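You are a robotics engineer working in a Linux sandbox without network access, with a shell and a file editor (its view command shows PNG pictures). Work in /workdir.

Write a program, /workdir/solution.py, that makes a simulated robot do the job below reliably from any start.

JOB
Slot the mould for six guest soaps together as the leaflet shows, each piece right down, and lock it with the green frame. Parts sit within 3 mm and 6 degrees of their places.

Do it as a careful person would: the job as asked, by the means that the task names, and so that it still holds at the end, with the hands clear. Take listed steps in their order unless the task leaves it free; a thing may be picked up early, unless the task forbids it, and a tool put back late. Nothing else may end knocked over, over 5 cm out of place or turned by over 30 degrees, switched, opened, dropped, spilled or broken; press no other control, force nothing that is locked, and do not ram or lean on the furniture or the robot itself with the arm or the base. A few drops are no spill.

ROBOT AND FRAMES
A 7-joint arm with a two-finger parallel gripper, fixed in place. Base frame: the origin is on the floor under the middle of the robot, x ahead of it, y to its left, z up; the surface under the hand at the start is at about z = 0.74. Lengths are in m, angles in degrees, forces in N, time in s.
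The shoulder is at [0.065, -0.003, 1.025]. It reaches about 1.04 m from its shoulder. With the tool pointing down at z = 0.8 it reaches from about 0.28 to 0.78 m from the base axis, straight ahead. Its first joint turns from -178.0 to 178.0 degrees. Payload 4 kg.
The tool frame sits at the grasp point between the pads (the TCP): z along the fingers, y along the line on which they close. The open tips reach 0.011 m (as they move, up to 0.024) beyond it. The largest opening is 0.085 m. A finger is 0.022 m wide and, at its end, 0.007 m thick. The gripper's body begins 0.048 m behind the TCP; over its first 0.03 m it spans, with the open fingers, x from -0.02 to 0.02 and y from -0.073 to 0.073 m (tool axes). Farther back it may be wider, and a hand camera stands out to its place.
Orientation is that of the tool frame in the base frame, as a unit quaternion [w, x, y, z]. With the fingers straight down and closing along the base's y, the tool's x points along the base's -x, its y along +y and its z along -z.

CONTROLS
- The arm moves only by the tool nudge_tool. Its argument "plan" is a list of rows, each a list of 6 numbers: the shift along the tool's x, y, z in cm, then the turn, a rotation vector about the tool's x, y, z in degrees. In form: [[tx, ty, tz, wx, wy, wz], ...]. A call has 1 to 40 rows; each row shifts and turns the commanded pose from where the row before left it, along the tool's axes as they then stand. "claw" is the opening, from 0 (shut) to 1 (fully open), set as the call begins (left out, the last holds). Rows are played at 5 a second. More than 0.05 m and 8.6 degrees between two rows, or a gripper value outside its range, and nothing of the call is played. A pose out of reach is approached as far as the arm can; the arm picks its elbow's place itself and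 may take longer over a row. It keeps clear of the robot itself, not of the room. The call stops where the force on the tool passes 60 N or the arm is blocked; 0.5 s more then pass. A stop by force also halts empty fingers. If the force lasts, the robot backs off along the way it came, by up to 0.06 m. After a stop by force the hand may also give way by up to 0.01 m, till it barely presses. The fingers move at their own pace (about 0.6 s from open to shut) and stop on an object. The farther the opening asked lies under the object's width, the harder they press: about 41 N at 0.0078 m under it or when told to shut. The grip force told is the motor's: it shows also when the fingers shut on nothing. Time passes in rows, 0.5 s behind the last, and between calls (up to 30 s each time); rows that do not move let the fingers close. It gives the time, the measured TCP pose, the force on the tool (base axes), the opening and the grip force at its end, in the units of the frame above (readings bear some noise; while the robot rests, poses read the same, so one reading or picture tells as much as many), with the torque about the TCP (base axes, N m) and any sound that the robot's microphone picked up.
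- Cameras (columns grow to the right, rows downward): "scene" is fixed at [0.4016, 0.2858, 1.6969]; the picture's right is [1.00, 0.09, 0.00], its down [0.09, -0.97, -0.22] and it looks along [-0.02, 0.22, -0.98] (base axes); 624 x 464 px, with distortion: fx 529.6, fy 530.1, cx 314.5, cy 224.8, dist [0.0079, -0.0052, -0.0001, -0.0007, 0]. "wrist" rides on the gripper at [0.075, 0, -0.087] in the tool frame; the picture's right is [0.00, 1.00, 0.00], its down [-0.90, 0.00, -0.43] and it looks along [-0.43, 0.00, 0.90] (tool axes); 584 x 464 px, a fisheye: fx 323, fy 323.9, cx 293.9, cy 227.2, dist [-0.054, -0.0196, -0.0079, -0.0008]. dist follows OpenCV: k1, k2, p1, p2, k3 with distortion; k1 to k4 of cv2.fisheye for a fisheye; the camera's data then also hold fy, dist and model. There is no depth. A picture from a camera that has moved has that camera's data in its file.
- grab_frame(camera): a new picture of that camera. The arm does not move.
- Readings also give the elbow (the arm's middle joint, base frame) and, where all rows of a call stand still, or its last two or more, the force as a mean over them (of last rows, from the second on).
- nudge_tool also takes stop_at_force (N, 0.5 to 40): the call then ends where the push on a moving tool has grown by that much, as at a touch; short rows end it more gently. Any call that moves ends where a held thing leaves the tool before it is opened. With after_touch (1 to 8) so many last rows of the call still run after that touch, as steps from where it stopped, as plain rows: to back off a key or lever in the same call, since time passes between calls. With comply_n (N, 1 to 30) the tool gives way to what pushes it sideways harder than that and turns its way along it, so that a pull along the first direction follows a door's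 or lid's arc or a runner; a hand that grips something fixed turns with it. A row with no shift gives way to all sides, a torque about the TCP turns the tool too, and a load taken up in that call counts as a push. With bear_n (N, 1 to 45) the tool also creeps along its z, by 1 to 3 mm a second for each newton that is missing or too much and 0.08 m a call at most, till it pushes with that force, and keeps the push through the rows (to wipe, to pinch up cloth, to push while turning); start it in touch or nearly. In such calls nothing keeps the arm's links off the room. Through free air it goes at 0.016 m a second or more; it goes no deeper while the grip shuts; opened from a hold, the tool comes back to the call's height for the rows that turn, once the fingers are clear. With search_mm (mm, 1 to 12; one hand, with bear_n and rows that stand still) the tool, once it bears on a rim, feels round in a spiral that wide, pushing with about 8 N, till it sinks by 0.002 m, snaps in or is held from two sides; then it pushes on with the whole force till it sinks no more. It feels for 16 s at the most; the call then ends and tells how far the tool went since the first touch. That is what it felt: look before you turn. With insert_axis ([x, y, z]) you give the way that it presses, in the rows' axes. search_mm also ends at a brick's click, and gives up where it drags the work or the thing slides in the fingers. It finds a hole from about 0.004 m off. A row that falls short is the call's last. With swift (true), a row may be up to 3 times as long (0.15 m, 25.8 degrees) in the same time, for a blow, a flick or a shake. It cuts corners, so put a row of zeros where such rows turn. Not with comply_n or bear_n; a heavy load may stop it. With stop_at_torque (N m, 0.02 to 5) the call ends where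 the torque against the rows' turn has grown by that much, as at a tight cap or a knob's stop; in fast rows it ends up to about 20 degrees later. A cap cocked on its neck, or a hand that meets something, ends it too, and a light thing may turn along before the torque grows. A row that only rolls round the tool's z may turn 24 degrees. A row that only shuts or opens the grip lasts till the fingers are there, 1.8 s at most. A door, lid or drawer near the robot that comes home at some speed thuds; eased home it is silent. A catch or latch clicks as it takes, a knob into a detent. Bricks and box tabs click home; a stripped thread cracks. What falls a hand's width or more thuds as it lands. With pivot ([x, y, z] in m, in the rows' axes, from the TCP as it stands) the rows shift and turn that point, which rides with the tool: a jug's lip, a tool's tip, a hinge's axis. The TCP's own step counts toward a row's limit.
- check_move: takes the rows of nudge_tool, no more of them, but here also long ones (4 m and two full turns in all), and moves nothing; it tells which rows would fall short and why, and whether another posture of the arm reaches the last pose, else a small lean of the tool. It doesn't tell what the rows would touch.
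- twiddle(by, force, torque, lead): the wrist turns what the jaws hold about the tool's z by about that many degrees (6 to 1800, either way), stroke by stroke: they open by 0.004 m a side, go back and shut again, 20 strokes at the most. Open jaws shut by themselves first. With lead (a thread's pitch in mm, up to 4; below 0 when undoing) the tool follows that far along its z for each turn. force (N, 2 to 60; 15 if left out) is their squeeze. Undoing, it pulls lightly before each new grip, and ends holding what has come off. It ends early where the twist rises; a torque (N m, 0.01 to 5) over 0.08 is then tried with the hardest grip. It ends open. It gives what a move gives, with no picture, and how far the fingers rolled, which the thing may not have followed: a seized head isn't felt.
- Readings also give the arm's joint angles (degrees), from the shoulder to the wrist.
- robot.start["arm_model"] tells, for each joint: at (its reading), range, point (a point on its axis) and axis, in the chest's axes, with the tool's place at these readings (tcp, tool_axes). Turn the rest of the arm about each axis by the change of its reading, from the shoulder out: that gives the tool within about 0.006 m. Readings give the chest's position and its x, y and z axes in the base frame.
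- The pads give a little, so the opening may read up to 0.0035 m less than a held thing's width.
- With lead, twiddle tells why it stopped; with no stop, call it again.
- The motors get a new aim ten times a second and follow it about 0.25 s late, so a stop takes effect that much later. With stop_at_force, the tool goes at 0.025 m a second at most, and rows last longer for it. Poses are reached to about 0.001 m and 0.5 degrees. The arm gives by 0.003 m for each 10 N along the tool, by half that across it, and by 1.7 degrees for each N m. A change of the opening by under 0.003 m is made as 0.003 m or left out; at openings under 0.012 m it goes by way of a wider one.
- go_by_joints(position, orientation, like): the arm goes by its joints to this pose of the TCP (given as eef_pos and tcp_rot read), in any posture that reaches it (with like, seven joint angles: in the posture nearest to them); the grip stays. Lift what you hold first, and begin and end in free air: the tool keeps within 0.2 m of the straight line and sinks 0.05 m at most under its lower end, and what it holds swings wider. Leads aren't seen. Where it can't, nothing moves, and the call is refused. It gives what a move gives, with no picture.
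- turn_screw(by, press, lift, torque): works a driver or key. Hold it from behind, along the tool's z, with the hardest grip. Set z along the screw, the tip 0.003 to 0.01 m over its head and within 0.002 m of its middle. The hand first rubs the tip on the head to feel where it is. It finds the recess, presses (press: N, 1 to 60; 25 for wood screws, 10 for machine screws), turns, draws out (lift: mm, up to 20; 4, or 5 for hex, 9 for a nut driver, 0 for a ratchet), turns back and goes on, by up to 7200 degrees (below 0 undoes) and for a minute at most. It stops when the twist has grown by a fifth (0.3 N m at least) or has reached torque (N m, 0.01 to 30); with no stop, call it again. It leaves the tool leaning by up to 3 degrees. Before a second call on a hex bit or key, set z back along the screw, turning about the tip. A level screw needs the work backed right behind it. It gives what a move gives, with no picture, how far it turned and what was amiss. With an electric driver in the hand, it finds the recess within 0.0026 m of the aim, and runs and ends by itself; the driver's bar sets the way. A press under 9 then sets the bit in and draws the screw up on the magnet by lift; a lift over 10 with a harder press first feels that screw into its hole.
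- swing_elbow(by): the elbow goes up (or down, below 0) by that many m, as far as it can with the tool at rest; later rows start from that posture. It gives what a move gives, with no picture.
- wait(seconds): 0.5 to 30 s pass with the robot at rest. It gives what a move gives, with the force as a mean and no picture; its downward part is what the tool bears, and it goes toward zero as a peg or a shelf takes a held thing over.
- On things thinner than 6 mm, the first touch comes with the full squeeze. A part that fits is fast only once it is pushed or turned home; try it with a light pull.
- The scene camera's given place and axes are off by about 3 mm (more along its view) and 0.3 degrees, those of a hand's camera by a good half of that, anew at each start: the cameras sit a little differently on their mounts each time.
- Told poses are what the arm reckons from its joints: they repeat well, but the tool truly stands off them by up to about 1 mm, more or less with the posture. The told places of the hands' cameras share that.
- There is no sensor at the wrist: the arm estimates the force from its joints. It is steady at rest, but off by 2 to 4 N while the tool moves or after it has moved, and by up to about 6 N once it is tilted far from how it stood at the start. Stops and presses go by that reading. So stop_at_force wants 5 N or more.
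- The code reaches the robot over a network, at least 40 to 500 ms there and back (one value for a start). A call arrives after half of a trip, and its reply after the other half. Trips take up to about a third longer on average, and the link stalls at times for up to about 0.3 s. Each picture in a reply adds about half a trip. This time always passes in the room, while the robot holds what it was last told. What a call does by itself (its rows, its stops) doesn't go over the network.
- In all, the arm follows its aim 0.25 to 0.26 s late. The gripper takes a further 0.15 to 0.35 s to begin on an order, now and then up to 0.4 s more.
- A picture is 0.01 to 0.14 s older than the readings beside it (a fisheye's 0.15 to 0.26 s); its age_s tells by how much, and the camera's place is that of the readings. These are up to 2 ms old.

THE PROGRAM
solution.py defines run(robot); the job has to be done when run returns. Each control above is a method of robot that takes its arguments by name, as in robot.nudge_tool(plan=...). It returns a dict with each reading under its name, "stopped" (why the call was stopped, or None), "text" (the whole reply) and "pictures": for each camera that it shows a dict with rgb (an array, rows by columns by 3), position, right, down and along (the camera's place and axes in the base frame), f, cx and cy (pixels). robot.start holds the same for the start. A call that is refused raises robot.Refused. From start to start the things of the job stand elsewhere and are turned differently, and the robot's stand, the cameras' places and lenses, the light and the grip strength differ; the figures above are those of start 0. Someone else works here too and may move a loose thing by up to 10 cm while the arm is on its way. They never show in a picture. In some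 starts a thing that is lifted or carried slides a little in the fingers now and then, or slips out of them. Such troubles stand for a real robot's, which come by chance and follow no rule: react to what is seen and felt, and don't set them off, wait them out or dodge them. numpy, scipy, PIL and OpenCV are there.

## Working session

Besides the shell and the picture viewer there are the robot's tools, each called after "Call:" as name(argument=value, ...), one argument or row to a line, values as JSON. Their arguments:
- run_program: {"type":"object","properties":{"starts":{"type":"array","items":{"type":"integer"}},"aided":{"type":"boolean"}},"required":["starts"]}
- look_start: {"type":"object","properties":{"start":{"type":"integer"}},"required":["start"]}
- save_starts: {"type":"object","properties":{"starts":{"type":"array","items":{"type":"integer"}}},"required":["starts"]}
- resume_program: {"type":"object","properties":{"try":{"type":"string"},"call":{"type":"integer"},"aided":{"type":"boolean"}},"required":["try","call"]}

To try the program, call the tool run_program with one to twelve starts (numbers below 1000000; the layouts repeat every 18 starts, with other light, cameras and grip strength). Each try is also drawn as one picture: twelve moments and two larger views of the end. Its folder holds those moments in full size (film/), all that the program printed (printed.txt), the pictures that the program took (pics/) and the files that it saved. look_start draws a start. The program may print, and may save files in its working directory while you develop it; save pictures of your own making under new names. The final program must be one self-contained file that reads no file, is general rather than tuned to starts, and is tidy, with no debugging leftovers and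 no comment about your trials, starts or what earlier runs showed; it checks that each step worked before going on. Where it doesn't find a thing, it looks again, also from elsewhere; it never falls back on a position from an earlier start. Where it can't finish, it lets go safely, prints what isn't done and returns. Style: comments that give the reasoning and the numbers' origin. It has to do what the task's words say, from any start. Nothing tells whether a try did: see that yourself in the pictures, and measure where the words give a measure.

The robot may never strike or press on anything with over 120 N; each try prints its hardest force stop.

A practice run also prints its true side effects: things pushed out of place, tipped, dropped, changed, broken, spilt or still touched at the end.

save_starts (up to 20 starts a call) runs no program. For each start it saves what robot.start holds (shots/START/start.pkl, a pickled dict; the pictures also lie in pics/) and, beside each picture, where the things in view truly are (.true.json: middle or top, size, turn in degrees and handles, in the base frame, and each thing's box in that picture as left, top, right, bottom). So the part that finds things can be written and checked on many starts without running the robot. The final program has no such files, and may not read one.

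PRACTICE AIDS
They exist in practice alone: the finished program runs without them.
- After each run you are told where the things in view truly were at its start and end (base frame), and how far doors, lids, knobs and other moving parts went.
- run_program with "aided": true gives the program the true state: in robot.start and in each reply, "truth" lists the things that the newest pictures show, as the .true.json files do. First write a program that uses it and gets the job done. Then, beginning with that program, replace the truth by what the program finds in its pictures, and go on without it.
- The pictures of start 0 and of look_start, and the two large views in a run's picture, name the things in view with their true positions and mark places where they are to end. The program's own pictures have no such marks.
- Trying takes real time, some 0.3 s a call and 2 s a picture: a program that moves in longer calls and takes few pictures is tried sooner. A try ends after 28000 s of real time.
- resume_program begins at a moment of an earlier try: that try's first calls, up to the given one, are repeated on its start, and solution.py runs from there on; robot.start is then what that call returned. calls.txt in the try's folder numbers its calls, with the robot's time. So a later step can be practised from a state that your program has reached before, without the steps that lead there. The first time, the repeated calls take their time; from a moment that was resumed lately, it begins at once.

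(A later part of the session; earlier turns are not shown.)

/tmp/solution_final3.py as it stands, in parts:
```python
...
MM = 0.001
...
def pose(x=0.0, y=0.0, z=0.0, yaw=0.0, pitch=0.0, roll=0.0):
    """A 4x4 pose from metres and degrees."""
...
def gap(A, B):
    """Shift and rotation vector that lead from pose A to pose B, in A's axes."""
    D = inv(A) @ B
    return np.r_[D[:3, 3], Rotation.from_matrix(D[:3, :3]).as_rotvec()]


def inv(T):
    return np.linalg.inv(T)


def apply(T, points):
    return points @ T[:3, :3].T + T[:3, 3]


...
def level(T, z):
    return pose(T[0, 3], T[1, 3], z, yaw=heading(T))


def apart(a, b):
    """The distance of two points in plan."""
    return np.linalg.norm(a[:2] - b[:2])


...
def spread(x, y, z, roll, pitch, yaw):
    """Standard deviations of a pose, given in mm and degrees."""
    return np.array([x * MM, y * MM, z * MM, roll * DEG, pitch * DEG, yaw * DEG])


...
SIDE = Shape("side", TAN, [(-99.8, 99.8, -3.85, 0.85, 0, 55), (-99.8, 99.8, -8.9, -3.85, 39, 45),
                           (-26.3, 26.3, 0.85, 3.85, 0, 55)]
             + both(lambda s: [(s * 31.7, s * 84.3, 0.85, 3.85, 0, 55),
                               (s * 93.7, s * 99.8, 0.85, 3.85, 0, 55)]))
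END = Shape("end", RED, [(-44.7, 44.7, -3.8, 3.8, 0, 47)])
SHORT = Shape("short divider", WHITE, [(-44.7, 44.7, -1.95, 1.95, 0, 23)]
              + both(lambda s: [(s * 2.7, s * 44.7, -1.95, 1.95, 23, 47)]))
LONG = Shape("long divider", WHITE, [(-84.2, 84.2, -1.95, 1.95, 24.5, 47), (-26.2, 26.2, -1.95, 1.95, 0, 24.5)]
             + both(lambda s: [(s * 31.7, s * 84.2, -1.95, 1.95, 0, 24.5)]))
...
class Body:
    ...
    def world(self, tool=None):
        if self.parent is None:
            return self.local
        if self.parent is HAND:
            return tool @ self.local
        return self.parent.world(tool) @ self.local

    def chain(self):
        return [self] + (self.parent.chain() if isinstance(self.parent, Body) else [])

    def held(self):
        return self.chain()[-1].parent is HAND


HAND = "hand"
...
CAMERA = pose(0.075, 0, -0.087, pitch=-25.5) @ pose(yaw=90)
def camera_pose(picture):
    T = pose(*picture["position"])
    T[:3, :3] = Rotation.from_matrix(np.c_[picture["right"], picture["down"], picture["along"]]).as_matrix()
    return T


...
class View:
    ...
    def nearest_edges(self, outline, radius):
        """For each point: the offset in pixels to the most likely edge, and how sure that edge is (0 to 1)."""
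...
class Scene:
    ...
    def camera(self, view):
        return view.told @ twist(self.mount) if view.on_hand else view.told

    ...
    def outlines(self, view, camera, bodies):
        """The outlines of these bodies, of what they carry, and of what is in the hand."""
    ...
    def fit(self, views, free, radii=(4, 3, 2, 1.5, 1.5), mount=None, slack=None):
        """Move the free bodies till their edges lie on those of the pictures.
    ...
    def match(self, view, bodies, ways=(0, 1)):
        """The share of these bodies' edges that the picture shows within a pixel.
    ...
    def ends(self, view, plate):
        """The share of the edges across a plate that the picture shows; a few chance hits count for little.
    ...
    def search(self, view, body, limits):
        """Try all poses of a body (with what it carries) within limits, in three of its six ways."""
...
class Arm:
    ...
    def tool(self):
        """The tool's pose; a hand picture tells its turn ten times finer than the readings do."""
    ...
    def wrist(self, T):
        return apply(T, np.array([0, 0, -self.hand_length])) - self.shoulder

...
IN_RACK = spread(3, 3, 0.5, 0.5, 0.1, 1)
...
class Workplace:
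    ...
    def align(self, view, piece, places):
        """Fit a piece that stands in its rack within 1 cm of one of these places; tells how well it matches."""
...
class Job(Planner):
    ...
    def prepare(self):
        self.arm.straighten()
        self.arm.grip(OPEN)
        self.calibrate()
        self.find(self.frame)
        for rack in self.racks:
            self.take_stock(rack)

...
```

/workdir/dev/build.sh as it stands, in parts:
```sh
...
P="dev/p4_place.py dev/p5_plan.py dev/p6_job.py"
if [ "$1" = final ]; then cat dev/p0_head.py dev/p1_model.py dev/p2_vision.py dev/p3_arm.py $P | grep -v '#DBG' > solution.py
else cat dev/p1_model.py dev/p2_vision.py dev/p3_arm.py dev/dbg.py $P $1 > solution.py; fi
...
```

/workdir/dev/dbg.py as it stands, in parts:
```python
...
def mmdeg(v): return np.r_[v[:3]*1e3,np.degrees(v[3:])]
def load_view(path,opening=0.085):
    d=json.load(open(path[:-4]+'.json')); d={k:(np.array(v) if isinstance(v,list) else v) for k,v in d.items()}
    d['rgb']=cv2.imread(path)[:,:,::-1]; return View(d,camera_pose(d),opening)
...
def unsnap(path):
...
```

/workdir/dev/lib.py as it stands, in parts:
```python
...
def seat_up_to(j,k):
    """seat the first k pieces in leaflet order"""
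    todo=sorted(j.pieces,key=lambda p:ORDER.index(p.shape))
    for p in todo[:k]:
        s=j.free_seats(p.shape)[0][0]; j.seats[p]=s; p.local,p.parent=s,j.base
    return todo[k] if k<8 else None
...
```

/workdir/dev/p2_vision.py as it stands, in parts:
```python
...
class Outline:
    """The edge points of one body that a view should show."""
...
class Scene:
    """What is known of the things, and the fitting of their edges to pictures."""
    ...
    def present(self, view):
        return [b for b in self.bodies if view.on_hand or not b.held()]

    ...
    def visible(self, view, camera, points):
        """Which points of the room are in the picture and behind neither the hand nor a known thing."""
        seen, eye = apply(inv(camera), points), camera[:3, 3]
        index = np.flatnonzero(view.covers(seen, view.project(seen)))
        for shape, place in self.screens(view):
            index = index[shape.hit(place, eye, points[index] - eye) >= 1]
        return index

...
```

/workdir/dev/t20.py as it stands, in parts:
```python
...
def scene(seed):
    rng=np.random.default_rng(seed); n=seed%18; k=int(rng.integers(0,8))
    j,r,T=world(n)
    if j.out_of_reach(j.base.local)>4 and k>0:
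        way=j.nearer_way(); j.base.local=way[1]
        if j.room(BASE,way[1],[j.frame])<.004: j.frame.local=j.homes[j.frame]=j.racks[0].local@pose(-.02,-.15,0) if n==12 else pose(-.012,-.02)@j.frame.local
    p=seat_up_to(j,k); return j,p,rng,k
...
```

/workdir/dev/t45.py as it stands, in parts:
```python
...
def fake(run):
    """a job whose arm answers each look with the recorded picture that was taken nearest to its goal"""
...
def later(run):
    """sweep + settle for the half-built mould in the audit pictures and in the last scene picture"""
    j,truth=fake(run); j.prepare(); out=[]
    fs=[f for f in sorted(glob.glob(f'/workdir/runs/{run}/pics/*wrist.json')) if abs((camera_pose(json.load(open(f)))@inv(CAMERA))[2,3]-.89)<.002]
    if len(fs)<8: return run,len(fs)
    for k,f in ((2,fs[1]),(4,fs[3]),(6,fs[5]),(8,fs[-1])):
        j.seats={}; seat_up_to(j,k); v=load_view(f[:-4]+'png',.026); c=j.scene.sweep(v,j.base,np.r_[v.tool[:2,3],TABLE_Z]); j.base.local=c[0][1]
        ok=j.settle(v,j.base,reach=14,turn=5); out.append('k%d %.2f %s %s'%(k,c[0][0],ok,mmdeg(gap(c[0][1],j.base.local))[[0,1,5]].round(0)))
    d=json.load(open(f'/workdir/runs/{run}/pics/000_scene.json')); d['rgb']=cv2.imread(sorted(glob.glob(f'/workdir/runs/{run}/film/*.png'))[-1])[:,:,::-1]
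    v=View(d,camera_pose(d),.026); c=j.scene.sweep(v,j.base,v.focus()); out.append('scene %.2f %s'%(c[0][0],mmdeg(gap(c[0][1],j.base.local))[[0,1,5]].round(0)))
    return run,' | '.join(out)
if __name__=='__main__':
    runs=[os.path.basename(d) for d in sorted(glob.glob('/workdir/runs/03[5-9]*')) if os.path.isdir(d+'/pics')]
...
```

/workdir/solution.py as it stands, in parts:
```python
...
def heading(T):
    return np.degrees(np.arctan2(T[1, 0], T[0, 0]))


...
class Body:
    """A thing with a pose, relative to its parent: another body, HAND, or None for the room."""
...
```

View /workdir/pics/a.png

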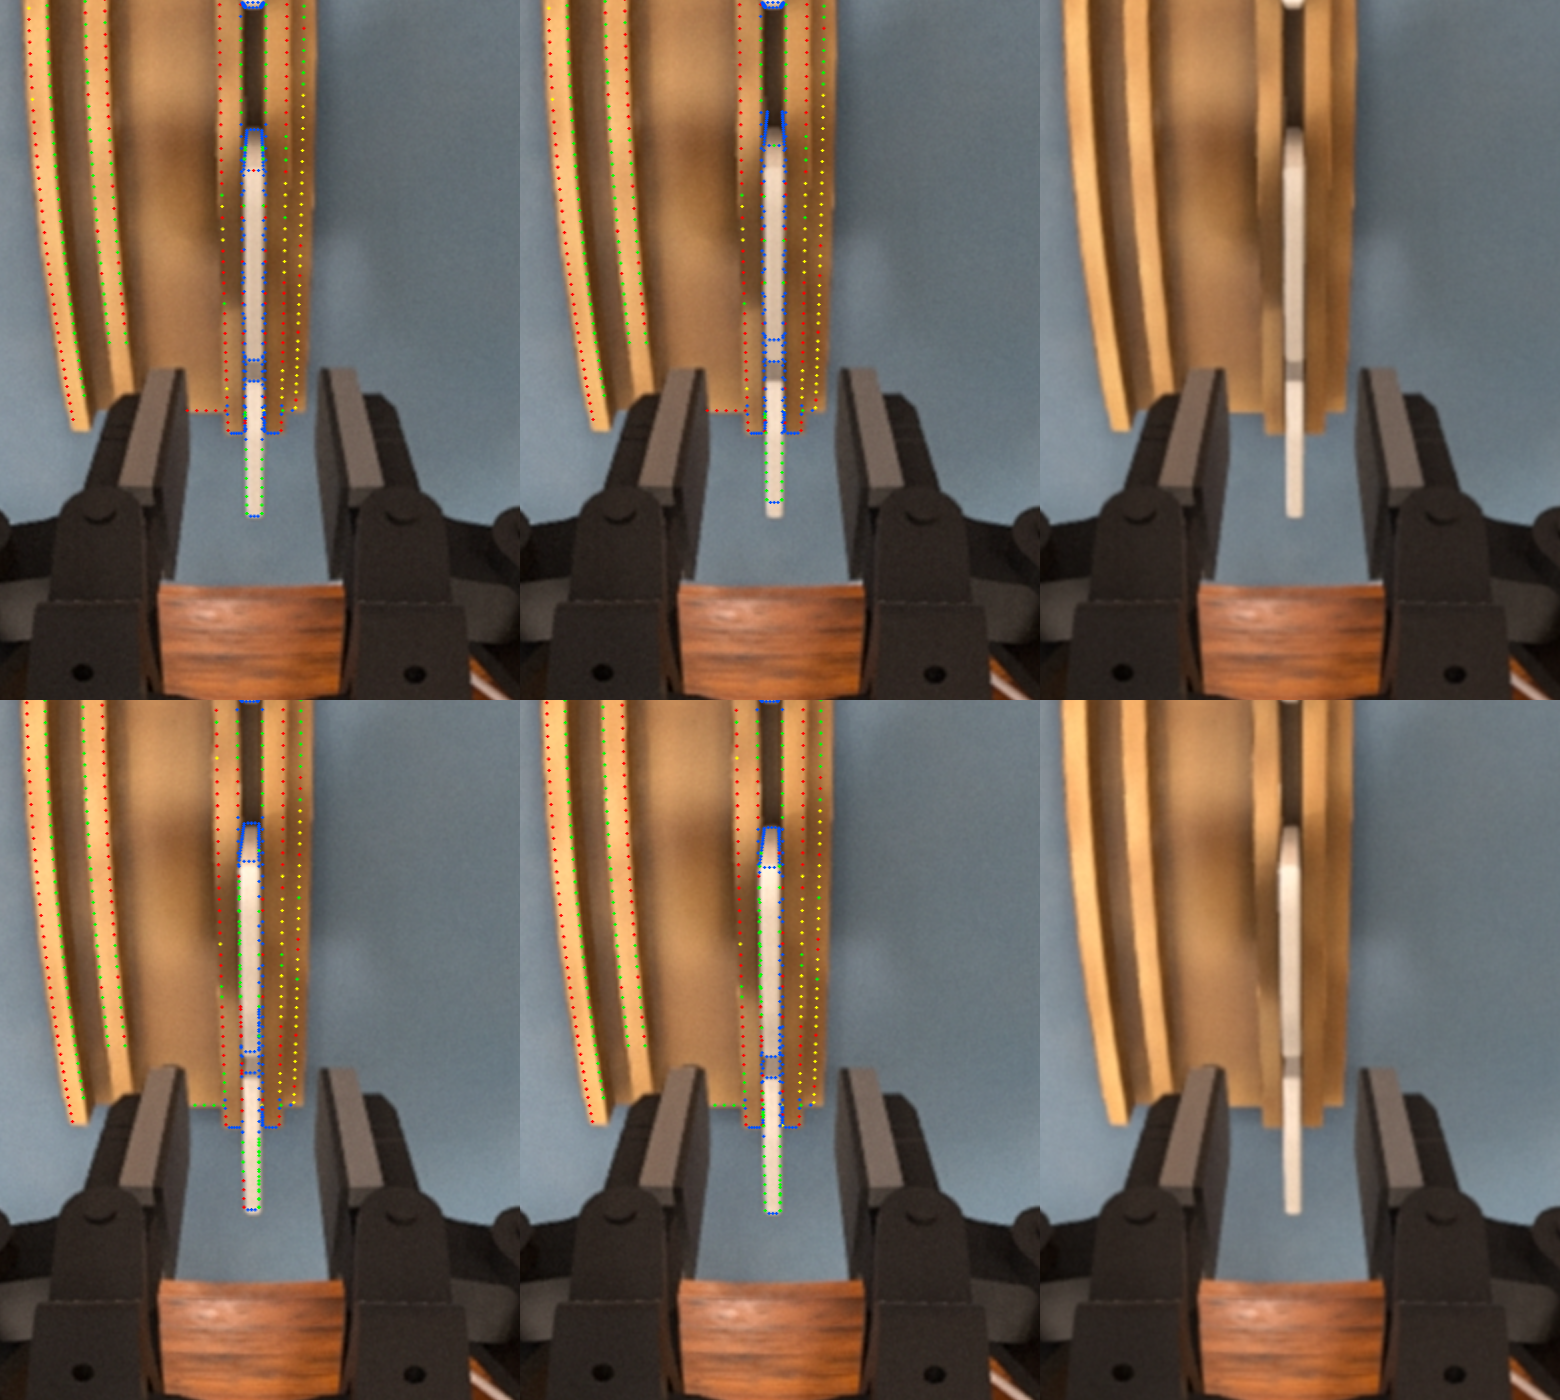

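```bash
cd /tmp/scratch; cat > /workdir/dev/t54.py <<'E'
exec(open('/workdir/dev/t45.py').read().split("if __name__")[0])
run='043_start3288'; j,truth=fake(run); j.prepare(); V=lambda n,o=.003:load_view(f'/workdir/runs/{run}/pics/{n:03d}_wrist.png',o)
j.base.local=pose(.528,.411,j.base.local[2,3],-143); seat_up_to(j,4); j.frame.local=pose(0,-1,.74)
v=V(273,.026); piece=min((p for p in j.pieces if p.shape is SHORT and p.parent is None),key=lambda p:apart(p.local[:3,3],v.tool[:3,3])); was=piece.local
def show():
    for o in j.scene.outlines(v,j.scene.camera(v),[piece]):
        off,sure=v.nearest_edges(o,2); P=apply(inv(inv(j.scene.camera(v))@piece.local),o.points)*1e3; m=o.ways[:,1]==1
        for key in sorted({(round(x,1),round(z,1)) for x,y,z in P[m]}):
            k=m&(np.abs(P[:,0]-key[0])<.2)&(np.abs(P[:,2]-key[1])<.2)
            print('  edge',key,'n',k.sum(),'off',off[k].round(2),'sure',sure[k].round(2),'w',o.weight[k].round(2),'inner',o.inner[k].any(),'px/mm %.2f'%(o.pull[k]@(inv(j.scene.camera(v))@piece.local)[:3,0]/1e3).mean())
print('prior',j.scene.match(v,[piece]),j.scene.ends(v,piece)); show()
for along in (0,-4):
    piece.local=was@pose(x=along*MM); j.scene.search(v,piece,spread(2,3,0,0,0,1)); print('search',mmdeg(gap(was,piece.local)).round(2)); j.scene.fit([v],{piece:IN_RACK})
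    print(along,mmdeg(gap(was,piece.local)).round(2),'match %.2f ends %.2f'%(j.scene.match(v,[piece]),j.scene.ends(v,piece))); show()
E
python3 /workdir/dev/t54.py
```

```text
prior 0.7006036041290021 0.631578947368421
  edge (np.float64(-44.7), np.float64(-0.0)) n 3 off [0.7  0.77 0.64] sure [1. 1. 1.] w [0.02 0.02 0.02] inner False px/mm -1.84
  edge (np.float64(-44.7), np.float64(47.0)) n 3 off [1.21 1.6  1.37] sure [1. 1. 1.] w [0.1 1.  0.1] inner True px/mm -2.49
  edge (np.float64(-2.7), np.float64(47.0)) n 3 off [0.51 0.85 0.66] sure [1. 1. 1.] w [0.1 0.1 0.1] inner False px/mm 1.98
  edge (np.float64(2.7), np.float64(47.0)) n 3 off [-0.44 -0.41 -0.43] sure [1. 1. 1.] w [0.1 0.1 0.1] inner True px/mm -1.90
  edge (np.float64(44.7), np.float64(47.0)) n 3 off [0.5  0.63 0.57] sure [1. 1. 1.] w [0.1 0.1 0.1] inner False px/mm 1.34
search [ 0.  0.  0.  0. -0. -0.]
0 [-0.65  0.02  0.08 -0.02 -0.01 -0.05] match 0.80 ends 0.37
  edge (np.float64(-44.7), np.float64(-0.0)) n 3 off [-0.5  -0.31 -0.61] sure [1. 1. 1.] w [0.02 0.02 0.02] inner False px/mm -1.84
  edge (np.float64(-44.7), np.float64(47.0)) n 3 off [-0.3  -0.11 -0.17] sure [1. 1. 1.] w [0.1 1.  0.1] inner True px/mm -2.50
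  edge (np.float64(-2.7), np.float64(47.0)) n 3 off [1.44 1.96 1.89] sure [1. 1. 1.] w [0.1 0.1 0.1] inner False px/mm 1.99
  edge (np.float64(2.7), np.float64(47.0)) n 3 off [-1.52 -1.48 -1.51] sure [1. 1. 1.] w [0.1 0.1 0.1] inner True px/mm -1.91
  edge (np.float64(44.7), np.float64(47.0)) n 3 off [0.94 1.38 1.32] sure [1. 1. 1.] w [0.1 0.1 0.1] inner False px/mm 1.35
search [-5.  0.  0.  0. -0. -0.]
-4 [-4.98  0.1  -0.05  0.07 -0.   -0.07] match 0.85 ends 0.39
  edge (np.float64(-44.7), np.float64(47.0)) n 3 off [ 0.27 -0.23 -0.16] sure [1. 1. 1.] w [0.1 1.  0.1] inner True px/mm -2.52
  edge (np.float64(-2.7), np.float64(47.0)) n 3 off [-0.09 -0.12 -0.71] sure [0.05 0.06 0.07] w [0.1 0.1 0.1] inner False px/mm 2.05
  edge (np.float64(2.7), np.float64(47.0)) n 3 off [0.22 0.04 0.11] sure [1. 1. 1.] w [0.1 0.1 0.1] inner True px/mm -1.97
  edge (np.float64(44.7), np.float64(47.0)) n 3 off [-2.12  0.05 -1.15] sure [0. 0. 0.] w [0.1 0.1 0.1] inner False px/mm 1.40
```

```bash
cd /tmp/scratch; ls /workdir/runs | tail -45 | tr '\n' ' '; cat > /workdir/dev/t55.py <<'E'
# collect align cases (stock and spot pictures) from the recent runs
exec(open('/workdir/dev/t45.py').read().split("if __name__")[0])
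def collect(run):
    try:
        j,truth=fake(run); stock=[]; old=j.align
        def rec(view,piece,places): stock.append((j.used[-1],j.pieces.index(piece),places)); return old(view,piece,places)
        j.align=rec; j.prepare()
    except Exception as e: return run,None
    spots=[]; seen=set()
    for f in sorted(glob.glob(f'/workdir/runs/{run}/pics/*wrist.json')):
        T=camera_pose(json.load(open(f)))@inv(CAMERA)
        for i,p in enumerate(j.pieces[:-1]):
            if i in seen: continue
            q=apply(inv(p.local),T[:3,3])
            if abs(q[1])<.004 and abs(q[0])<p.shape.high[0] and .075<q[2]<.1:
                seen.add(i); spots.append((os.path.basename(f)[:3],i,sorted(seen-{i})))
    return run,dict(mount=j.scene.mount,locals=[b.local for b in j.scene.bodies],stock=stock,spots=spots)
if __name__=='__main__':
    runs=[os.path.basename(d) for d in sorted(glob.glob('/workdir/runs/0[34]*')) if os.path.isdir(d+'/pics') and os.path.basename(d)>='033']
    R=Pool(2).map(collect,runs,1); pickle.dump(R,open('/tmp/t55.pkl','wb'))
    for run,d in R: print(run,d and len(d['spots']))
E
time python3 /workdir/dev/t55.py
```

```text
017_start4 017_start5 018_start0 018_start1 018_start12 018_start8 019_start8 020_start2 020_start6 021_start26 021_start30 022_start2 022_start6 023_start6 024_start6 025_start6 026_start6 027_start44 027_start48 028_start3 028_start7 029_start16 029_start17 030_start11 030_start17 031_start11 032_start11 033_start1017 033_start1018 034_start1008 034_start1021 034_start1022 034_start1023 035_start1019 035_start1020 035_start1024 035_start1025 036_start1009 036_start1010 036_start1011 036_start1037 043_start2001 043_start2009 043_start2038 043_start3288 035_start1019 7
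035_start1020 7
035_start1024 7
035_start1025 7
036_start1009 7
036_start1010 7
036_start1011 4
036_start1037 7
043_start2001 7
043_start2009 7
043_start2038 7
043_start3288 7
real	1m13.224s
user	2m22.119s
sys	0m1.611s
```

```bash
cd /tmp/scratch; grep -n "crowded" -B8 -A3 /workdir/dev/p2_vision.py | head -40; cat > /workdir/dev/t56.py <<'E'
exec(open('/workdir/dev/t45.py').read().split("if __name__")[0])
MODE=[0]
def outlines(self, view, camera, bodies):
    found = []
    for body in self.present(view):
        if not body.held() and not any(b in bodies for b in body.chain()): continue
        index = self.visible(view, camera, apply(body.world(view.tool), body.shape.points))
        if len(index): found.append(Outline(body, index, view, camera))
    if found:
        every = np.vstack([o.pixels for o in found]); normals=np.vstack([o.normals for o in found]); tree = cKDTree(every)
        for o in found:
            distance, other = tree.query(o.pixels, k=12, distance_upper_bound=5); other=np.minimum(other, len(every) - 1)
            steps = every[other] - o.pixels[:, None]
            across = np.abs(np.einsum("nkj,nj->nk", steps, o.normals))
            along = np.sqrt(np.maximum((steps ** 2).sum(2) - across ** 2, 0))
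            crowded = ((distance < 5) & (across > 0.5) & (across < 3) & (along > 1.5)).any(1)
            if MODE[0] and o.body.parent is None and o.body.shape in (SIDE,END,SHORT,LONG): crowded&=o.ways[:,1]==0
            o.weight = o.weight * np.where(crowded, 0.5 if o.body.held() else 0.1, 1)
            if MODE[0]==2 and o.body.parent is None and o.body.shape in (SIDE,END,SHORT,LONG): o.weight=o.weight*np.where((o.ways[:,1]==1)&o.inner,.3,1)
    return found
Scene.outlines=outlines
def cur(j,v,p,places): MODE[0]=0; return j.align(v,p,places)
def multi(mode):
    def f(j,v,p,places): MODE[0]=mode; return j.align(v,p,places)
    return f
def single(mode):
    def f(j,v,p,places):
        MODE[0]=mode; tries=[]
        for place in places:
            p.local=place; j.scene.search(v,p,spread(8,3,0,0,0,1)); j.scene.fit([v],{p:IN_RACK}); tries.append((j.scene.match(v,[p]),p.local))
        s,p.local=max(tries,key=lambda t:t[0]); return s
    return f
VAR=dict(cur=cur,multi1=multi(1),multi2=multi(2),single1=single(1),single2=single(2))
def ev(x):
    run,d=x; out=[]
    if '1011' in run: return out
    j,r,_=world(int(run.split('start')[1])%18); truth=[p.local for p in j.pieces]; j.scene.mount=d['mount']; every=list(j.scene.bodies)
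    for b,l in zip(every,d['locals']): b.local=l
    # the arm's own offset there: the median of the rack's pieces
    cases=[('stock',n,i,[]) for n,i,_ in d['stock']]+[('spot',n,i,gone) for n,i,gone in d['spots']]
    for tag,n,i,gone in cases:
        p=j.pieces[i]; ref=p.local; v=load_view(f'/workdir/runs/{run}/pics/{n}_wrist.png',.026)
        j.scene.bodies=[b for b in every if b not in [j.pieces[g] for g in gone]]
        q=min((t for t,o in zip(truth,j.pieces) if o.shape is p.shape),key=lambda t:apart(t[:3,3],ref[:3,3]))
        e0=-apply(inv(ref),q[:3,3])[0]*1e3
        for off in (0,-2,2,-6,6):
            start=(level(ref,.746) if tag=='stock' else ref)@pose(x=off*MM,y=.5*MM); res={}
            for name,f in VAR.items():
                t=time.time(); p.local=start; s=f(j,v,p,[start]); res[name]=(gap(ref,p.local)[:3]*1e3,s,time.time()-t)
            out.append((run,tag,n,p.shape.name,off,e0,res))
        p.local=ref
    return out
if __name__=='__main__':
    R=sum(Pool(2).map(ev,pickle.load(open('/tmp/t55.pkl','rb')),1),[]); pickle.dump(R,open('/tmp/t56.pkl','wb')); print(len(R))
E
time timeout 570 python3 /workdir/dev/t56.py
```

```text
198-            # Two edges less than 3 pixels apart merge in the blur and pull each other off.
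199-            every = np.vstack([o.pixels for o in found])
200-            tree = cKDTree(every)
201-            for o in found:
202-                distance, other = tree.query(o.pixels, k=12, distance_upper_bound=5)
203-                steps = every[np.minimum(other, len(every) - 1)] - o.pixels[:, None]
204-                across = np.abs(np.einsum("nkj,nj->nk", steps, o.normals))
205-                along = np.sqrt(np.maximum((steps ** 2).sum(2) - across ** 2, 0))
206:                crowded = ((distance < 5) & (across > 0.5) & (across < 3) & (along > 1.5)).any(1)
207:                o.weight = o.weight * np.where(crowded, 0.5 if o.body.held() else 0.1, 1)
208-        return found
209-
210-    def fit(self, views, free, radii=(4, 3, 2, 1.5, 1.5), mount=None, slack=None):
770
real	4m12.944s
user	7m48.066s
sys	0m0.400s
```

```bash
cd /tmp/scratch; md5sum /workdir/solution.py; cat > /workdir/dev/t57.py <<'E'
import pickle,numpy as np
R=pickle.load(open('/tmp/t56.pkl','rb'))
names=list(R[0][-1])
print('reference vs truth: max |e0| %.1f'%max(abs(r[5]) for r in R))
for tag in('stock','spot'):
    for shape in('side','end','short divider','long divider'):
        S=[r for r in R if r[1]==tag and r[3]==shape]
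        print(tag,shape,len(S))
        for n in names:
            e=np.array([r[6][n][0][0] for r in S]); t=e+np.array([r[5] for r in S]); s=np.array([r[6][n][1] for r in S])
            ok=np.abs(t)<2.5
            print('   %-8s wrong %2d  rms to stock %.2f  rms to truth %.2f  min share %.2f  time %.2f'%(n,(~ok).sum(),np.sqrt((e[ok]**2).mean()),np.sqrt((t[ok]**2).mean()),s.min(),np.mean([r[6][n][2] for r in S])))
for n in names:
    print(n,[(r[0][9:],r[1],r[2],r[3][:5],r[4],round(r[6][n][0][0]+r[5],1)) for r in R if abs(r[6][n][0][0]+r[5])>2.5][:25])
E
python3 /workdir/dev/t57.py
```

```text
500aafd8bdbe932dd8825a3075c936e9  /workdir/solution.py
reference vs truth: max |e0| 1.6
stock side 110
   cur      wrong  0  rms to stock 0.06  rms to truth 0.80  min share 0.88  time 0.30
   multi1   wrong  0  rms to stock 0.07  rms to truth 0.81  min share 0.87  time 0.30
   multi2   wrong  0  rms to stock 0.07  rms to truth 0.81  min share 0.87  time 0.29
   single1  wrong  0  rms to stock 0.07  rms to truth 0.81  min share 0.86  time 0.05
   single2  wrong  0  rms to stock 0.07  rms to truth 0.81  min share 0.87  time 0.05
stock end 110
   cur      wrong  0  rms to stock 0.20  rms to truth 0.86  min share 0.81  time 0.13
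   multi1   wrong  0  rms to stock 0.21  rms to truth 0.80  min share 0.81  time 0.13
   multi2   wrong  0  rms to stock 0.22  rms to truth 0.83  min share 0.77  time 0.13
   single1  wrong  0  rms to stock 0.22  rms to truth 0.80  min share 0.81  time 0.02
   single2  wrong  0  rms to stock 0.23  rms to truth 0.83  min share 0.76  time 0.02
stock short divider 110
   cur      wrong  2  rms to stock 0.18  rms to truth 0.85  min share 0.90  time 0.14
   multi1   wrong  2  rms to stock 0.22  rms to truth 0.86  min share 0.81  time 0.14
   multi2   wrong  1  rms to stock 0.18  rms to truth 0.85  min share 0.84  time 0.14
   single1  wrong  1  rms to stock 0.21  rms to truth 0.86  min share 0.84  time 0.03
   single2  wrong  1  rms to stock 0.17  rms to truth 0.85  min share 0.84  time 0.03
stock long divider 55
   cur      wrong  1  rms to stock 0.50  rms to truth 0.85  min share 0.68  time 0.16
   multi1   wrong  0  rms to stock 0.25  rms to truth 0.84  min share 0.82  time 0.17
   multi2   wrong  0  rms to stock 0.25  rms to truth 0.84  min share 0.82  time 0.17
   single1  wrong  0  rms to stock 0.13  rms to truth 0.87  min share 0.82  time 0.03
   single2  wrong  0  rms to stock 0.13  rms to truth 0.87  min share 0.82  time 0.03
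spot side 110
   cur      wrong  0  rms to stock 0.29  rms to truth 0.81  min share 0.78  time 0.27
   multi1   wrong  0  rms to stock 0.30  rms to truth 0.81  min share 0.78  time 0.27
   multi2   wrong  0  rms to stock 0.30  rms to truth 0.81  min share 0.78  time 0.27
   single1  wrong  0  rms to stock 0.30  rms to truth 0.81  min share 0.78  time 0.05
   single2  wrong  0  rms to stock 0.30  rms to truth 0.81  min share 0.78  time 0.05
spot end 110
   cur      wrong  0  rms to stock 0.42  rms to truth 0.66  min share 0.76  time 0.13
   multi1   wrong  0  rms to stock 0.42  rms to truth 0.67  min share 0.75  time 0.13
   multi2   wrong  0  rms to stock 0.36  rms to truth 0.68  min share 0.75  time 0.13
   single1  wrong  0  rms to stock 0.42  rms to truth 0.65  min share 0.74  time 0.02
   single2  wrong  0  rms to stock 0.36  rms to truth 0.68  min share 0.75  time 0.02
spot short divider 110
   cur      wrong  4  rms to stock 0.35  rms to truth 0.85  min share 0.80  time 0.13
   multi1   wrong  0  rms to stock 0.34  rms to truth 0.83  min share 0.86  time 0.13
   multi2   wrong  0  rms to stock 0.34  rms to truth 0.82  min share 0.88  time 0.13
   single1  wrong  0  rms to stock 0.35  rms to truth 0.83  min share 0.86  time 0.03
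   single2  wrong  0  rms to stock 0.34  rms to truth 0.82  min share 0.88  time 0.03
spot long divider 55
   cur      wrong  0  rms to stock 0.28  rms to truth 0.74  min share 0.89  time 0.17
   multi1   wrong  0  rms to stock 0.27  rms to truth 0.78  min share 0.86  time 0.17
   multi2   wrong  0  rms to stock 0.27  rms to truth 0.77  min share 0.93  time 0.17
   single1  wrong  2  rms to stock 0.34  rms to truth 0.87  min share 0.71  time 0.03
   single2  wrong  2  rms to stock 0.25  rms to truth 0.81  min share 0.93  time 0.03
cur [('1019', 'stock', '047', 'short', 6, np.float64(3.1)), ('1010', 'stock', '048', 'short', -6, np.float64(-10.2)), ('3288', 'stock', '036', 'long ', -6, np.float64(-12.0)), ('3288', 'spot', '273', 'short', 0, np.float64(-5.5)), ('3288', 'spot', '273', 'short', -2, np.float64(-5.5)), ('3288', 'spot', '273', 'short', 2, np.float64(-5.5)), ('3288', 'spot', '273', 'short', -6, np.float64(-5.5))]
multi1 [('1010', 'stock', '048', 'short', -6, np.float64(-10.2)), ('1037', 'stock', '053', 'short', 6, np.float64(9.4))]
multi2 [('1010', 'stock', '048', 'short', -6, np.float64(-10.3))]
single1 [('1019', 'stock', '047', 'short', -6, np.float64(-5.9)), ('1010', 'spot', '278', 'long ', -2, np.float64(-3.0)), ('1010', 'spot', '278', 'long ', -6, np.float64(-3.0))]
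single2 [('1019', 'stock', '047', 'short', -6, np.float64(-5.5)), ('1010', 'spot', '278', 'long ', -2, np.float64(-3.0)), ('1010', 'spot', '278', 'long ', -6, np.float64(-3.0))]
```

```bash
cd /tmp/scratch; cat > /workdir/dev/t58.py <<'E'
exec(open('/workdir/dev/t56.py').read().split("def ev(x)")[0])
def cases():
    out=[]
    for f in sorted(glob.glob('/workdir/runs/*/snap*.pkl')):
        try: d=pickle.load(open(f,'rb'))
        except Exception: continue
        if d['tag'] in('spot','stock') and 'told' in d: out.append((f,d['tag']))
    return out
def ev(c):
    f,tag=c; run=f.split('/')[-2]; sc,v=unsnap(f); j,_,_=world(int(run.split('start')[1])%18); j.scene=sc; out=[]
    ps=[b for b in sc.bodies if b.parent is None and b.shape in(SIDE,END,SHORT,LONG)]
    if not ps: return []
    if tag=='spot': ps=[min(ps,key=lambda p:apart(p.local[:3,3],v.tool[:3,3]))]
    else: ps=[p for p in ps if apart(p.local[:3,3],v.tool[:3,3])<.11]
    for p in ps:
        q=min((q for q in j.pieces if q.shape is p.shape),key=lambda q:apart(q.local[:3,3],p.local[:3,3]))
        ref=p.local; e0=-apply(inv(ref),q.local[:3,3])
        if np.linalg.norm(e0)>2.5*MM or ref[2,2]<.99: continue
        for off in (0,-3,3):
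            start=(level(ref,.746) if tag=='stock' else ref)@pose(x=off*MM,y=.5*MM); res={}
            for name in ('cur','multi1','multi2'):
                t=time.time(); p.local=start; s=VAR[name](j,v,p,[start]); res[name]=(gap(ref,p.local)[:3]*1e3,s,time.time()-t)
            out.append((run,tag,f[-7:-4],p.shape.name,off,e0[0]*1e3,res))
        p.local=ref
    return out
if __name__=='__main__':
    C=cases(); print(len(C)); sys.stdout.flush()
    R=sum(Pool(2).map(ev,C,2),[]); pickle.dump(R,open('/tmp/t56.pkl','wb')); print(len(R))
E
cp /tmp/t56.pkl /tmp/t56a.pkl; time timeout 570 python3 /workdir/dev/t58.py && python3 /workdir/dev/t57.py
```

```text
174
810
reference vs truth: max |e0| 2.3
stock side 120
   cur      wrong  0  rms to stock 0.05  rms to truth 0.44  min share 0.87  time 0.30
   multi1   wrong  0  rms to stock 0.06  rms to truth 0.45  min share 0.86  time 0.30
   multi2   wrong  0  rms to stock 0.06  rms to truth 0.46  min share 0.86  time 0.30
stock end 120
   cur      wrong  0  rms to stock 0.09  rms to truth 0.33  min share 0.63  time 0.13
   multi1   wrong  0  rms to stock 0.15  rms to truth 0.26  min share 0.61  time 0.13
   multi2   wrong  0  rms to stock 0.14  rms to truth 0.31  min share 0.61  time 0.13
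stock short divider 120
   cur      wrong  1  rms to stock 0.17  rms to truth 0.41  min share 0.75  time 0.14
   multi1   wrong  0  rms to stock 0.22  rms to truth 0.41  min share 0.85  time 0.14
   multi2   wrong  0  rms to stock 0.17  rms to truth 0.38  min share 0.85  time 0.14
stock long divider 60
   cur      wrong  0  rms to stock 0.10  rms to truth 0.57  min share 0.88  time 0.18
   multi1   wrong  0  rms to stock 0.10  rms to truth 0.55  min share 0.91  time 0.17
   multi2   wrong  0  rms to stock 0.10  rms to truth 0.55  min share 0.91  time 0.17
spot side 111
   cur      wrong  0  rms to stock 0.02  rms to truth 0.42  min share 0.78  time 0.29
   multi1   wrong  0  rms to stock 0.02  rms to truth 0.42  min share 0.79  time 0.29
   multi2   wrong  0  rms to stock 0.02  rms to truth 0.42  min share 0.78  time 0.29
spot end 114
   cur      wrong  0  rms to stock 0.11  rms to truth 0.38  min share 0.73  time 0.14
   multi1   wrong  0  rms to stock 0.13  rms to truth 0.39  min share 0.72  time 0.14
   multi2   wrong  0  rms to stock 0.14  rms to truth 0.36  min share 0.72  time 0.14
spot short divider 114
   cur      wrong  0  rms to stock 0.03  rms to truth 0.51  min share 0.80  time 0.16
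   multi1   wrong  0  rms to stock 0.16  rms to truth 0.49  min share 0.80  time 0.16
   multi2   wrong  0  rms to stock 0.11  rms to truth 0.53  min share 0.80  time 0.16
spot long divider 51
   cur      wrong  0  rms to stock 0.25  rms to truth 0.76  min share 0.87  time 0.18
   multi1   wrong  1  rms to stock 0.39  rms to truth 0.73  min share 0.86  time 0.18
   multi2   wrong  0  rms to stock 0.39  rms to truth 0.76  min share 0.88  time 0.19
cur [('11', 'stock', '007', 'short', 3, np.float64(-2.9))]
multi1 [('26', 'spot', '083', 'long ', -3, np.float64(-3.3))]
multi2 []
real	3m57.425s
user	7m39.434s
sys	0m1.707s
```

```bash
cd /workdir; cp -r dev dev_old43; python3 - <<'E'
p='dev/p2_vision.py'; s=open(p).read()
old="""                o.weight = o.weight * np.where(crowded, 0.5 if o.body.held() else 0.1, 1)
"""
new="""                trust = np.where(crowded, 0.5 if o.body.held() else 0.1, 1)
                if o.body.racked():
                    # The edges across a plate are crowded throughout, but they alone fix it along its rack.
                    trust = np.where(o.ways[:, 1] == 1, np.where(o.inner, 0.3, 1), trust)
                o.weight = o.weight * trust
"""
assert s.count(old)==1; open(p,'w').write(s.replace(old,new))
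p='dev/p1_model.py'; s=open(p).read()
old="""        return self.chain()[-1].parent is HAND
"""
new=old+"""
    def racked(self):
        \"\"\"Whether this is a plate that stands upright by itself, as it does in its rack.\"\"\"
        return self.parent is None and self.shape in (SIDE, END, SHORT, LONG) and self.local[2, 2] > 0.9
"""
assert s.count(old)==1; open(p,'w').write(s.replace(old,new))
E
cat dev/build.sh; dev/build.sh final; awk 'length>120' solution.py; python3 dev/lint.py solution.py | grep -v shadows; diff /tmp/solution_final3.py solution.py; cd /tmp/scratch; python3 /workdir/dev/t53.py
```

```text
#!/bin/bash
# build.sh [final | harness-file]
cd /workdir
P="dev/p4_place.py dev/p5_plan.py dev/p6_job.py"
if [ "$1" = final ]; then cat dev/p0_head.py dev/p1_model.py dev/p2_vision.py dev/p3_arm.py $P | grep -v '#DBG' > solution.py
else cat dev/p1_model.py dev/p2_vision.py dev/p3_arm.py dev/dbg.py $P $1 > solution.py; fi
python3 -m py_compile solution.py && wc -l solution.py
2068 solution.py
unused globals {'run', '_'}
unused attrs set()
257a258,261
>     def racked(self):
>         """Whether this is a plate that stands upright by itself, as it does in its rack."""
>         return self.parent is None and self.shape in (SIDE, END, SHORT, LONG) and self.local[2, 2] > 0.9
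> 
466c470,474
<                 o.weight = o.weight * np.where(crowded, 0.5 if o.body.held() else 0.1, 1)
---
>                 trust = np.where(crowded, 0.5 if o.body.held() else 0.1, 1)
>                 if o.body.racked():
>                     # The edges across a plate are crowded throughout, but they alone fix it along its rack.
>                     trust = np.where(o.ways[:, 1] == 1, np.where(o.inner, 0.3, 1), trust)
>                 o.weight = o.weight * trust
273 was vs truth [-0.6  1.  -0.7  0.2  0.   0.3] tool in piece [ 0.02 -0.35 85.04] camera in piece [-74.57  -0.64 172.4 ]
0 [ 0.5 -0.   0.1 -0.1 -0.  -0. ] match 0.91 ends 0.47
-4 [-5.1  0.1  0.1  0.1 -0.  -0.1] match 0.37 ends 0.36
4 [ 5.7  0.   0.1 -0.   0.  -0. ] match 0.57 ends 0.27
-8 [-8.3  0.1 -0.   0.  -0.  -0. ] match 0.30 ends 0.18
8 [ 5.7  0.   0.1 -0.   0.  -0.1] match 0.59 ends 0.32
-> [ 0.5 -0.   0.1 -0.1 -0.  -0. ]
423 was vs truth [-0.6  1.  -0.7  0.2  0.   0.3] tool in piece [ 1.74  0.57 85.7 ] camera in piece [-72.81   0.71 173.09]
0 [ 1.2  0.2  0.3 -0.  -0.   0.2] match 1.00 ends 0.79
-4 [-3.9  0.2 -0.2 -0.   0.   0.2] match 0.38 ends 0.39
4 [ 1.2  0.2  0.3 -0.  -0.   0.2] match 1.00 ends 0.79
-8 [-6.6  0.2  0.  -0.  -0.   0.2] match 0.26 ends 0.17
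8 [ 6.9 -0.1  0.1 -0.4  0.   0.2] match 0.54 ends 0.23
-> [ 1.2  0.2  0.3 -0.  -0.   0.2]
```

```bash
cd /tmp/scratch; cp /workdir/solution.py /tmp/solution_final4.py; md5sum /workdir/solution.py; cat > /workdir/dev/t59.py <<'E'
exec(open('/workdir/dev/t45.py').read().split("if __name__")[0])
run='043_start3288'; j,truth=fake(run); j.prepare(); V=lambda n,o=.026:load_view(f'/workdir/runs/{run}/pics/{n:03d}_wrist.png',o)
j.base.local=pose(.528,.411,j.base.local[2,3],-143); seat_up_to(j,4); j.frame.local=pose(0,-1,.74)
ns=[]
for f in sorted(glob.glob(f'/workdir/runs/{run}/pics/*wrist.json')):
    n=int(os.path.basename(f)[:3]); T=camera_pose(json.load(open(f)))@inv(CAMERA)
    if 350<n<423 and abs(T[2,3]-.91)<.004: ns.append(n); print(n,(T[:3,3]*1e3).round(1),round(heading(T),1))
views=[V(n) for n in ns[:3]]; new=Body.racked
for name,f in (('old',lambda s:False),('new',new)):
    Body.racked=f
    for p in j.pieces[:-1]:
        if p.parent is None:
            was=p.local; j.scene.fit(views,{p:spread(2,2,.5,3,.5,1)},radii=(4,3,2,1.5)); print(name,p.shape.name,mmdeg(gap(was,p.local)).round(1),[round(j.scene.match(v,[p]),2) for v in views]); p.local=was
E
python3 /workdir/dev/t59.py
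```

```text
c1b12c790cbe36660676122271f8e49a  /workdir/solution.py
394 [660.  161.4 910.4] -75.0
398 [660.  160.2 909.6] 15.0
401 [659.8 159.7 909.8] 104.9
old long divider [ 0.1 -1.1  0.1  2.5  0.   0. ] [np.float64(0.0), np.float64(0.5), np.float64(0.0)]
old short divider [ 0.9 -0.   0.5 -0.3  0.1  0.2] [np.float64(1.0), np.float64(1.0), np.float64(1.0)]
old short divider [ 0.  -0.1  0.7 -0.   0.  -0.1] [np.float64(0.99), np.float64(1.0), np.float64(1.0)]
new long divider [ 0.1 -1.1  0.1  2.5  0.   0. ] [np.float64(0.0), np.float64(0.5), np.float64(0.0)]
new short divider [ 0.9 -0.   0.5 -0.2  0.2  0.2] [np.float64(1.0), np.float64(1.0), np.float64(1.0)]
new short divider [-0.2 -0.1  0.7 -0.1  0.  -0.1] [np.float64(0.98), np.float64(1.0), np.float64(0.99)]
```

Call:
run_program(
  starts=[1012,1013,1014,1015],
)

```text
start 1012: the program ran to its end; ended at 1065 s after 584 calls; force stops 0; side effects: none; picture: runs/044_start1012/film.png
truly, at the start (base frame, m): mould base middle [0.467, 0.366, 0.748], turned -49.0 degrees; mould side middle [0.218, 0.475, 0.773], turned -135.0 degrees; mould side middle [0.249, 0.444, 0.773], turned -135.0 degrees; mould end middle [0.485, 0.122, 0.769], turned -45.0 degrees; mould end middle [0.571, 0.208, 0.769], turned -45.0 degrees; short divider middle [0.518, 0.089, 0.769], turned -45.0 degrees; short divider middle [0.604, 0.175, 0.769], turned -45.0 degrees; long divider middle [0.282, 0.411, 0.77], turned 45.0 degrees; clamping frame middle [0.337, 0.212, 0.757], turned 120.0 degrees
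truly, at the end (base frame, m): mould base middle [0.469, 0.366, 0.748], turned -49.0 degrees; mould side middle [0.432, 0.335, 0.775], turned -49.0 degrees; mould side middle [0.506, 0.399, 0.775], turned 131.0 degrees; mould end middle [0.411, 0.434, 0.779], turned -49.0 degrees; mould end middle [0.528, 0.3, 0.779], turned -49.0 degrees; short divider middle [0.451, 0.389, 0.779], turned -49.0 degrees; short divider middle [0.489, 0.345, 0.779], turned -49.0 degrees; long divider middle [0.47, 0.367, 0.779], turned -49.0 degrees; clamping frame middle [0.469, 0.367, 0.81], turned 131.0 degrees; leaflet middle [0.65, 0.493, 0.873], turned -38.0 degrees
The side has slid by 5 mm in the fingers.
The short divider has slid by 4 mm in the fingers.
The short divider has slipped out of the fingers.
The short divider has slipped out of the fingers.
The short divider has slid by 6 mm in the fingers.
The short divider has slid by 10 mm in the fingers.
The mould is together and locked.

start 1013: the program ran to its end; ended at 443 s after 302 calls; force stops 0; side effects: none; picture: runs/044_start1013/film.png
truly, at the start (base frame, m): mould base middle [0.482, 0.445, 0.748], turned 115.0 degrees; mould side middle [0.218, 0.546, 0.773], turned -135.0 degrees; mould side middle [0.249, 0.515, 0.773], turned -135.0 degrees; mould end middle [0.485, 0.193, 0.769], turned -45.0 degrees; mould end middle [0.571, 0.279, 0.769], turned -45.0 degrees; short divider middle [0.518, 0.16, 0.769], turned -45.0 degrees; short divider middle [0.604, 0.246, 0.769], turned -45.0 degrees; long divider middle [0.282, 0.482, 0.77], turned 45.0 degrees; clamping frame middle [0.323, 0.321, 0.757], turned -47.0 degrees; new wick middle [0.014, 0.636, 0.756], turned -45.0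 degrees; scrap tray middle [0.162, 0.7, 0.751], turned -45.0 degrees
truly, at the end (base frame, m): mould base middle [0.483, 0.445, 0.748], turned 114.0 degrees; mould side middle [0.438, 0.425, 0.775], turned -66.0 degrees; mould side middle [0.528, 0.466, 0.775], turned 114.0 degrees; mould end middle [0.447, 0.527, 0.779], turned -66.0 degrees; mould end middle [0.52, 0.364, 0.779], turned -66.0 degrees; short divider middle [0.472, 0.472, 0.779], turned -66.0 degrees; short divider middle [0.495, 0.419, 0.779], turned -66.0 degrees; long divider middle [0.483, 0.446, 0.779], turned 114.0 degrees; clamping frame middle [0.484, 0.445, 0.81], turned -66.0 degrees; leaflet middle [0.686, 0.603, 0.873], turned -45.0 degrees
The mould is together and locked.

start 1014: the program ran to its end; ended at 483 s after 307 calls; force stops 0; side effects: none; picture: runs/044_start1014/film.png
truly, at the start (base frame, m): mould base middle [0.563, 0.363, 0.748], turned -30.0 degrees; mould side middle [0.289, 0.475, 0.773], turned -135.0 degrees; mould side middle [0.32, 0.444, 0.773], turned -135.0 degrees; mould end middle [0.556, 0.122, 0.769], turned -45.0 degrees; mould end middle [0.642, 0.208, 0.769], turned -45.0 degrees; short divider middle [0.588, 0.089, 0.769], turned -45.0 degrees; short divider middle [0.675, 0.175, 0.769], turned -45.0 degrees; long divider middle [0.353, 0.411, 0.77], turned 45.0 degrees; clamping frame middle [0.428, 0.239, 0.757], turned -48.0 degrees
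truly, at the end (base frame, m): mould base middle [0.564, 0.364, 0.748], turned -31.0 degrees; mould side middle [0.539, 0.321, 0.775], turned -31.0 degrees; mould side middle [0.589, 0.406, 0.775], turned 149.0 degrees; mould end middle [0.488, 0.41, 0.779], turned -31.0 degrees; mould end middle [0.641, 0.318, 0.779], turned -31.0 degrees; short divider middle [0.54, 0.379, 0.779], turned -31.0 degrees; short divider middle [0.589, 0.349, 0.779], turned -31.0 degrees; long divider middle [0.564, 0.364, 0.779], turned -32.0 degrees; clamping frame middle [0.565, 0.364, 0.81], turned -31.0 degrees; leaflet middle [0.66, 0.598, 0.873], turned -39.0 degrees
The side has slid by 3 mm in the fingers.
The mould is together and locked.

start 1015: the program ran to its end; ended at 505 s after 328 calls; force stops 0; side effects: none; picture: runs/044_start1015/film.png
truly, at the start (base frame, m): mould base middle [0.577, 0.4, 0.748], turned -66.0 degrees; mould side middle [0.324, 0.51, 0.773], turned -135.0 degrees; mould side middle [0.355, 0.479, 0.773], turned -135.0 degrees; mould end middle [0.591, 0.157, 0.769], turned -45.0 degrees; mould end middle [0.677, 0.243, 0.769], turned -45.0 degrees; short divider middle [0.624, 0.124, 0.769], turned -45.0 degrees; short divider middle [0.71, 0.211, 0.769], turned -45.0 degrees; long divider middle [0.388, 0.446, 0.77], turned 45.0 degrees; clamping frame middle [0.421, 0.241, 0.757], turned -45.0 degrees; new wick middle [0.12, 0.601, 0.756], turned -45.0 degrees; scrap tray middle [0.269, 0.665, 0.751], turned -45.0 degrees
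truly, at the end (base frame, m): mould base middle [0.575, 0.401, 0.748], turned -66.0 degrees; mould side middle [0.62, 0.421, 0.775], turned 114.0 degrees; mould side middle [0.531, 0.381, 0.775], turned -66.0 degrees; mould end middle [0.539, 0.483, 0.779], turned -66.0 degrees; mould end middle [0.612, 0.32, 0.779], turned -66.0 degrees; short divider middle [0.564, 0.428, 0.779], turned -66.0 degrees; short divider middle [0.587, 0.375, 0.779], turned -66.0 degrees; long divider middle [0.576, 0.401, 0.779], turned 114.0 degrees; clamping frame middle [0.576, 0.402, 0.81], turned -66.0 degrees; leaflet middle [0.754, 0.561, 0.873], turned -48.0 degrees; scrap tray middle [0.269, 0.665, 0.751], turned -45.0 degrees
The frame could not be gripped.
The mould is together and locked.
```

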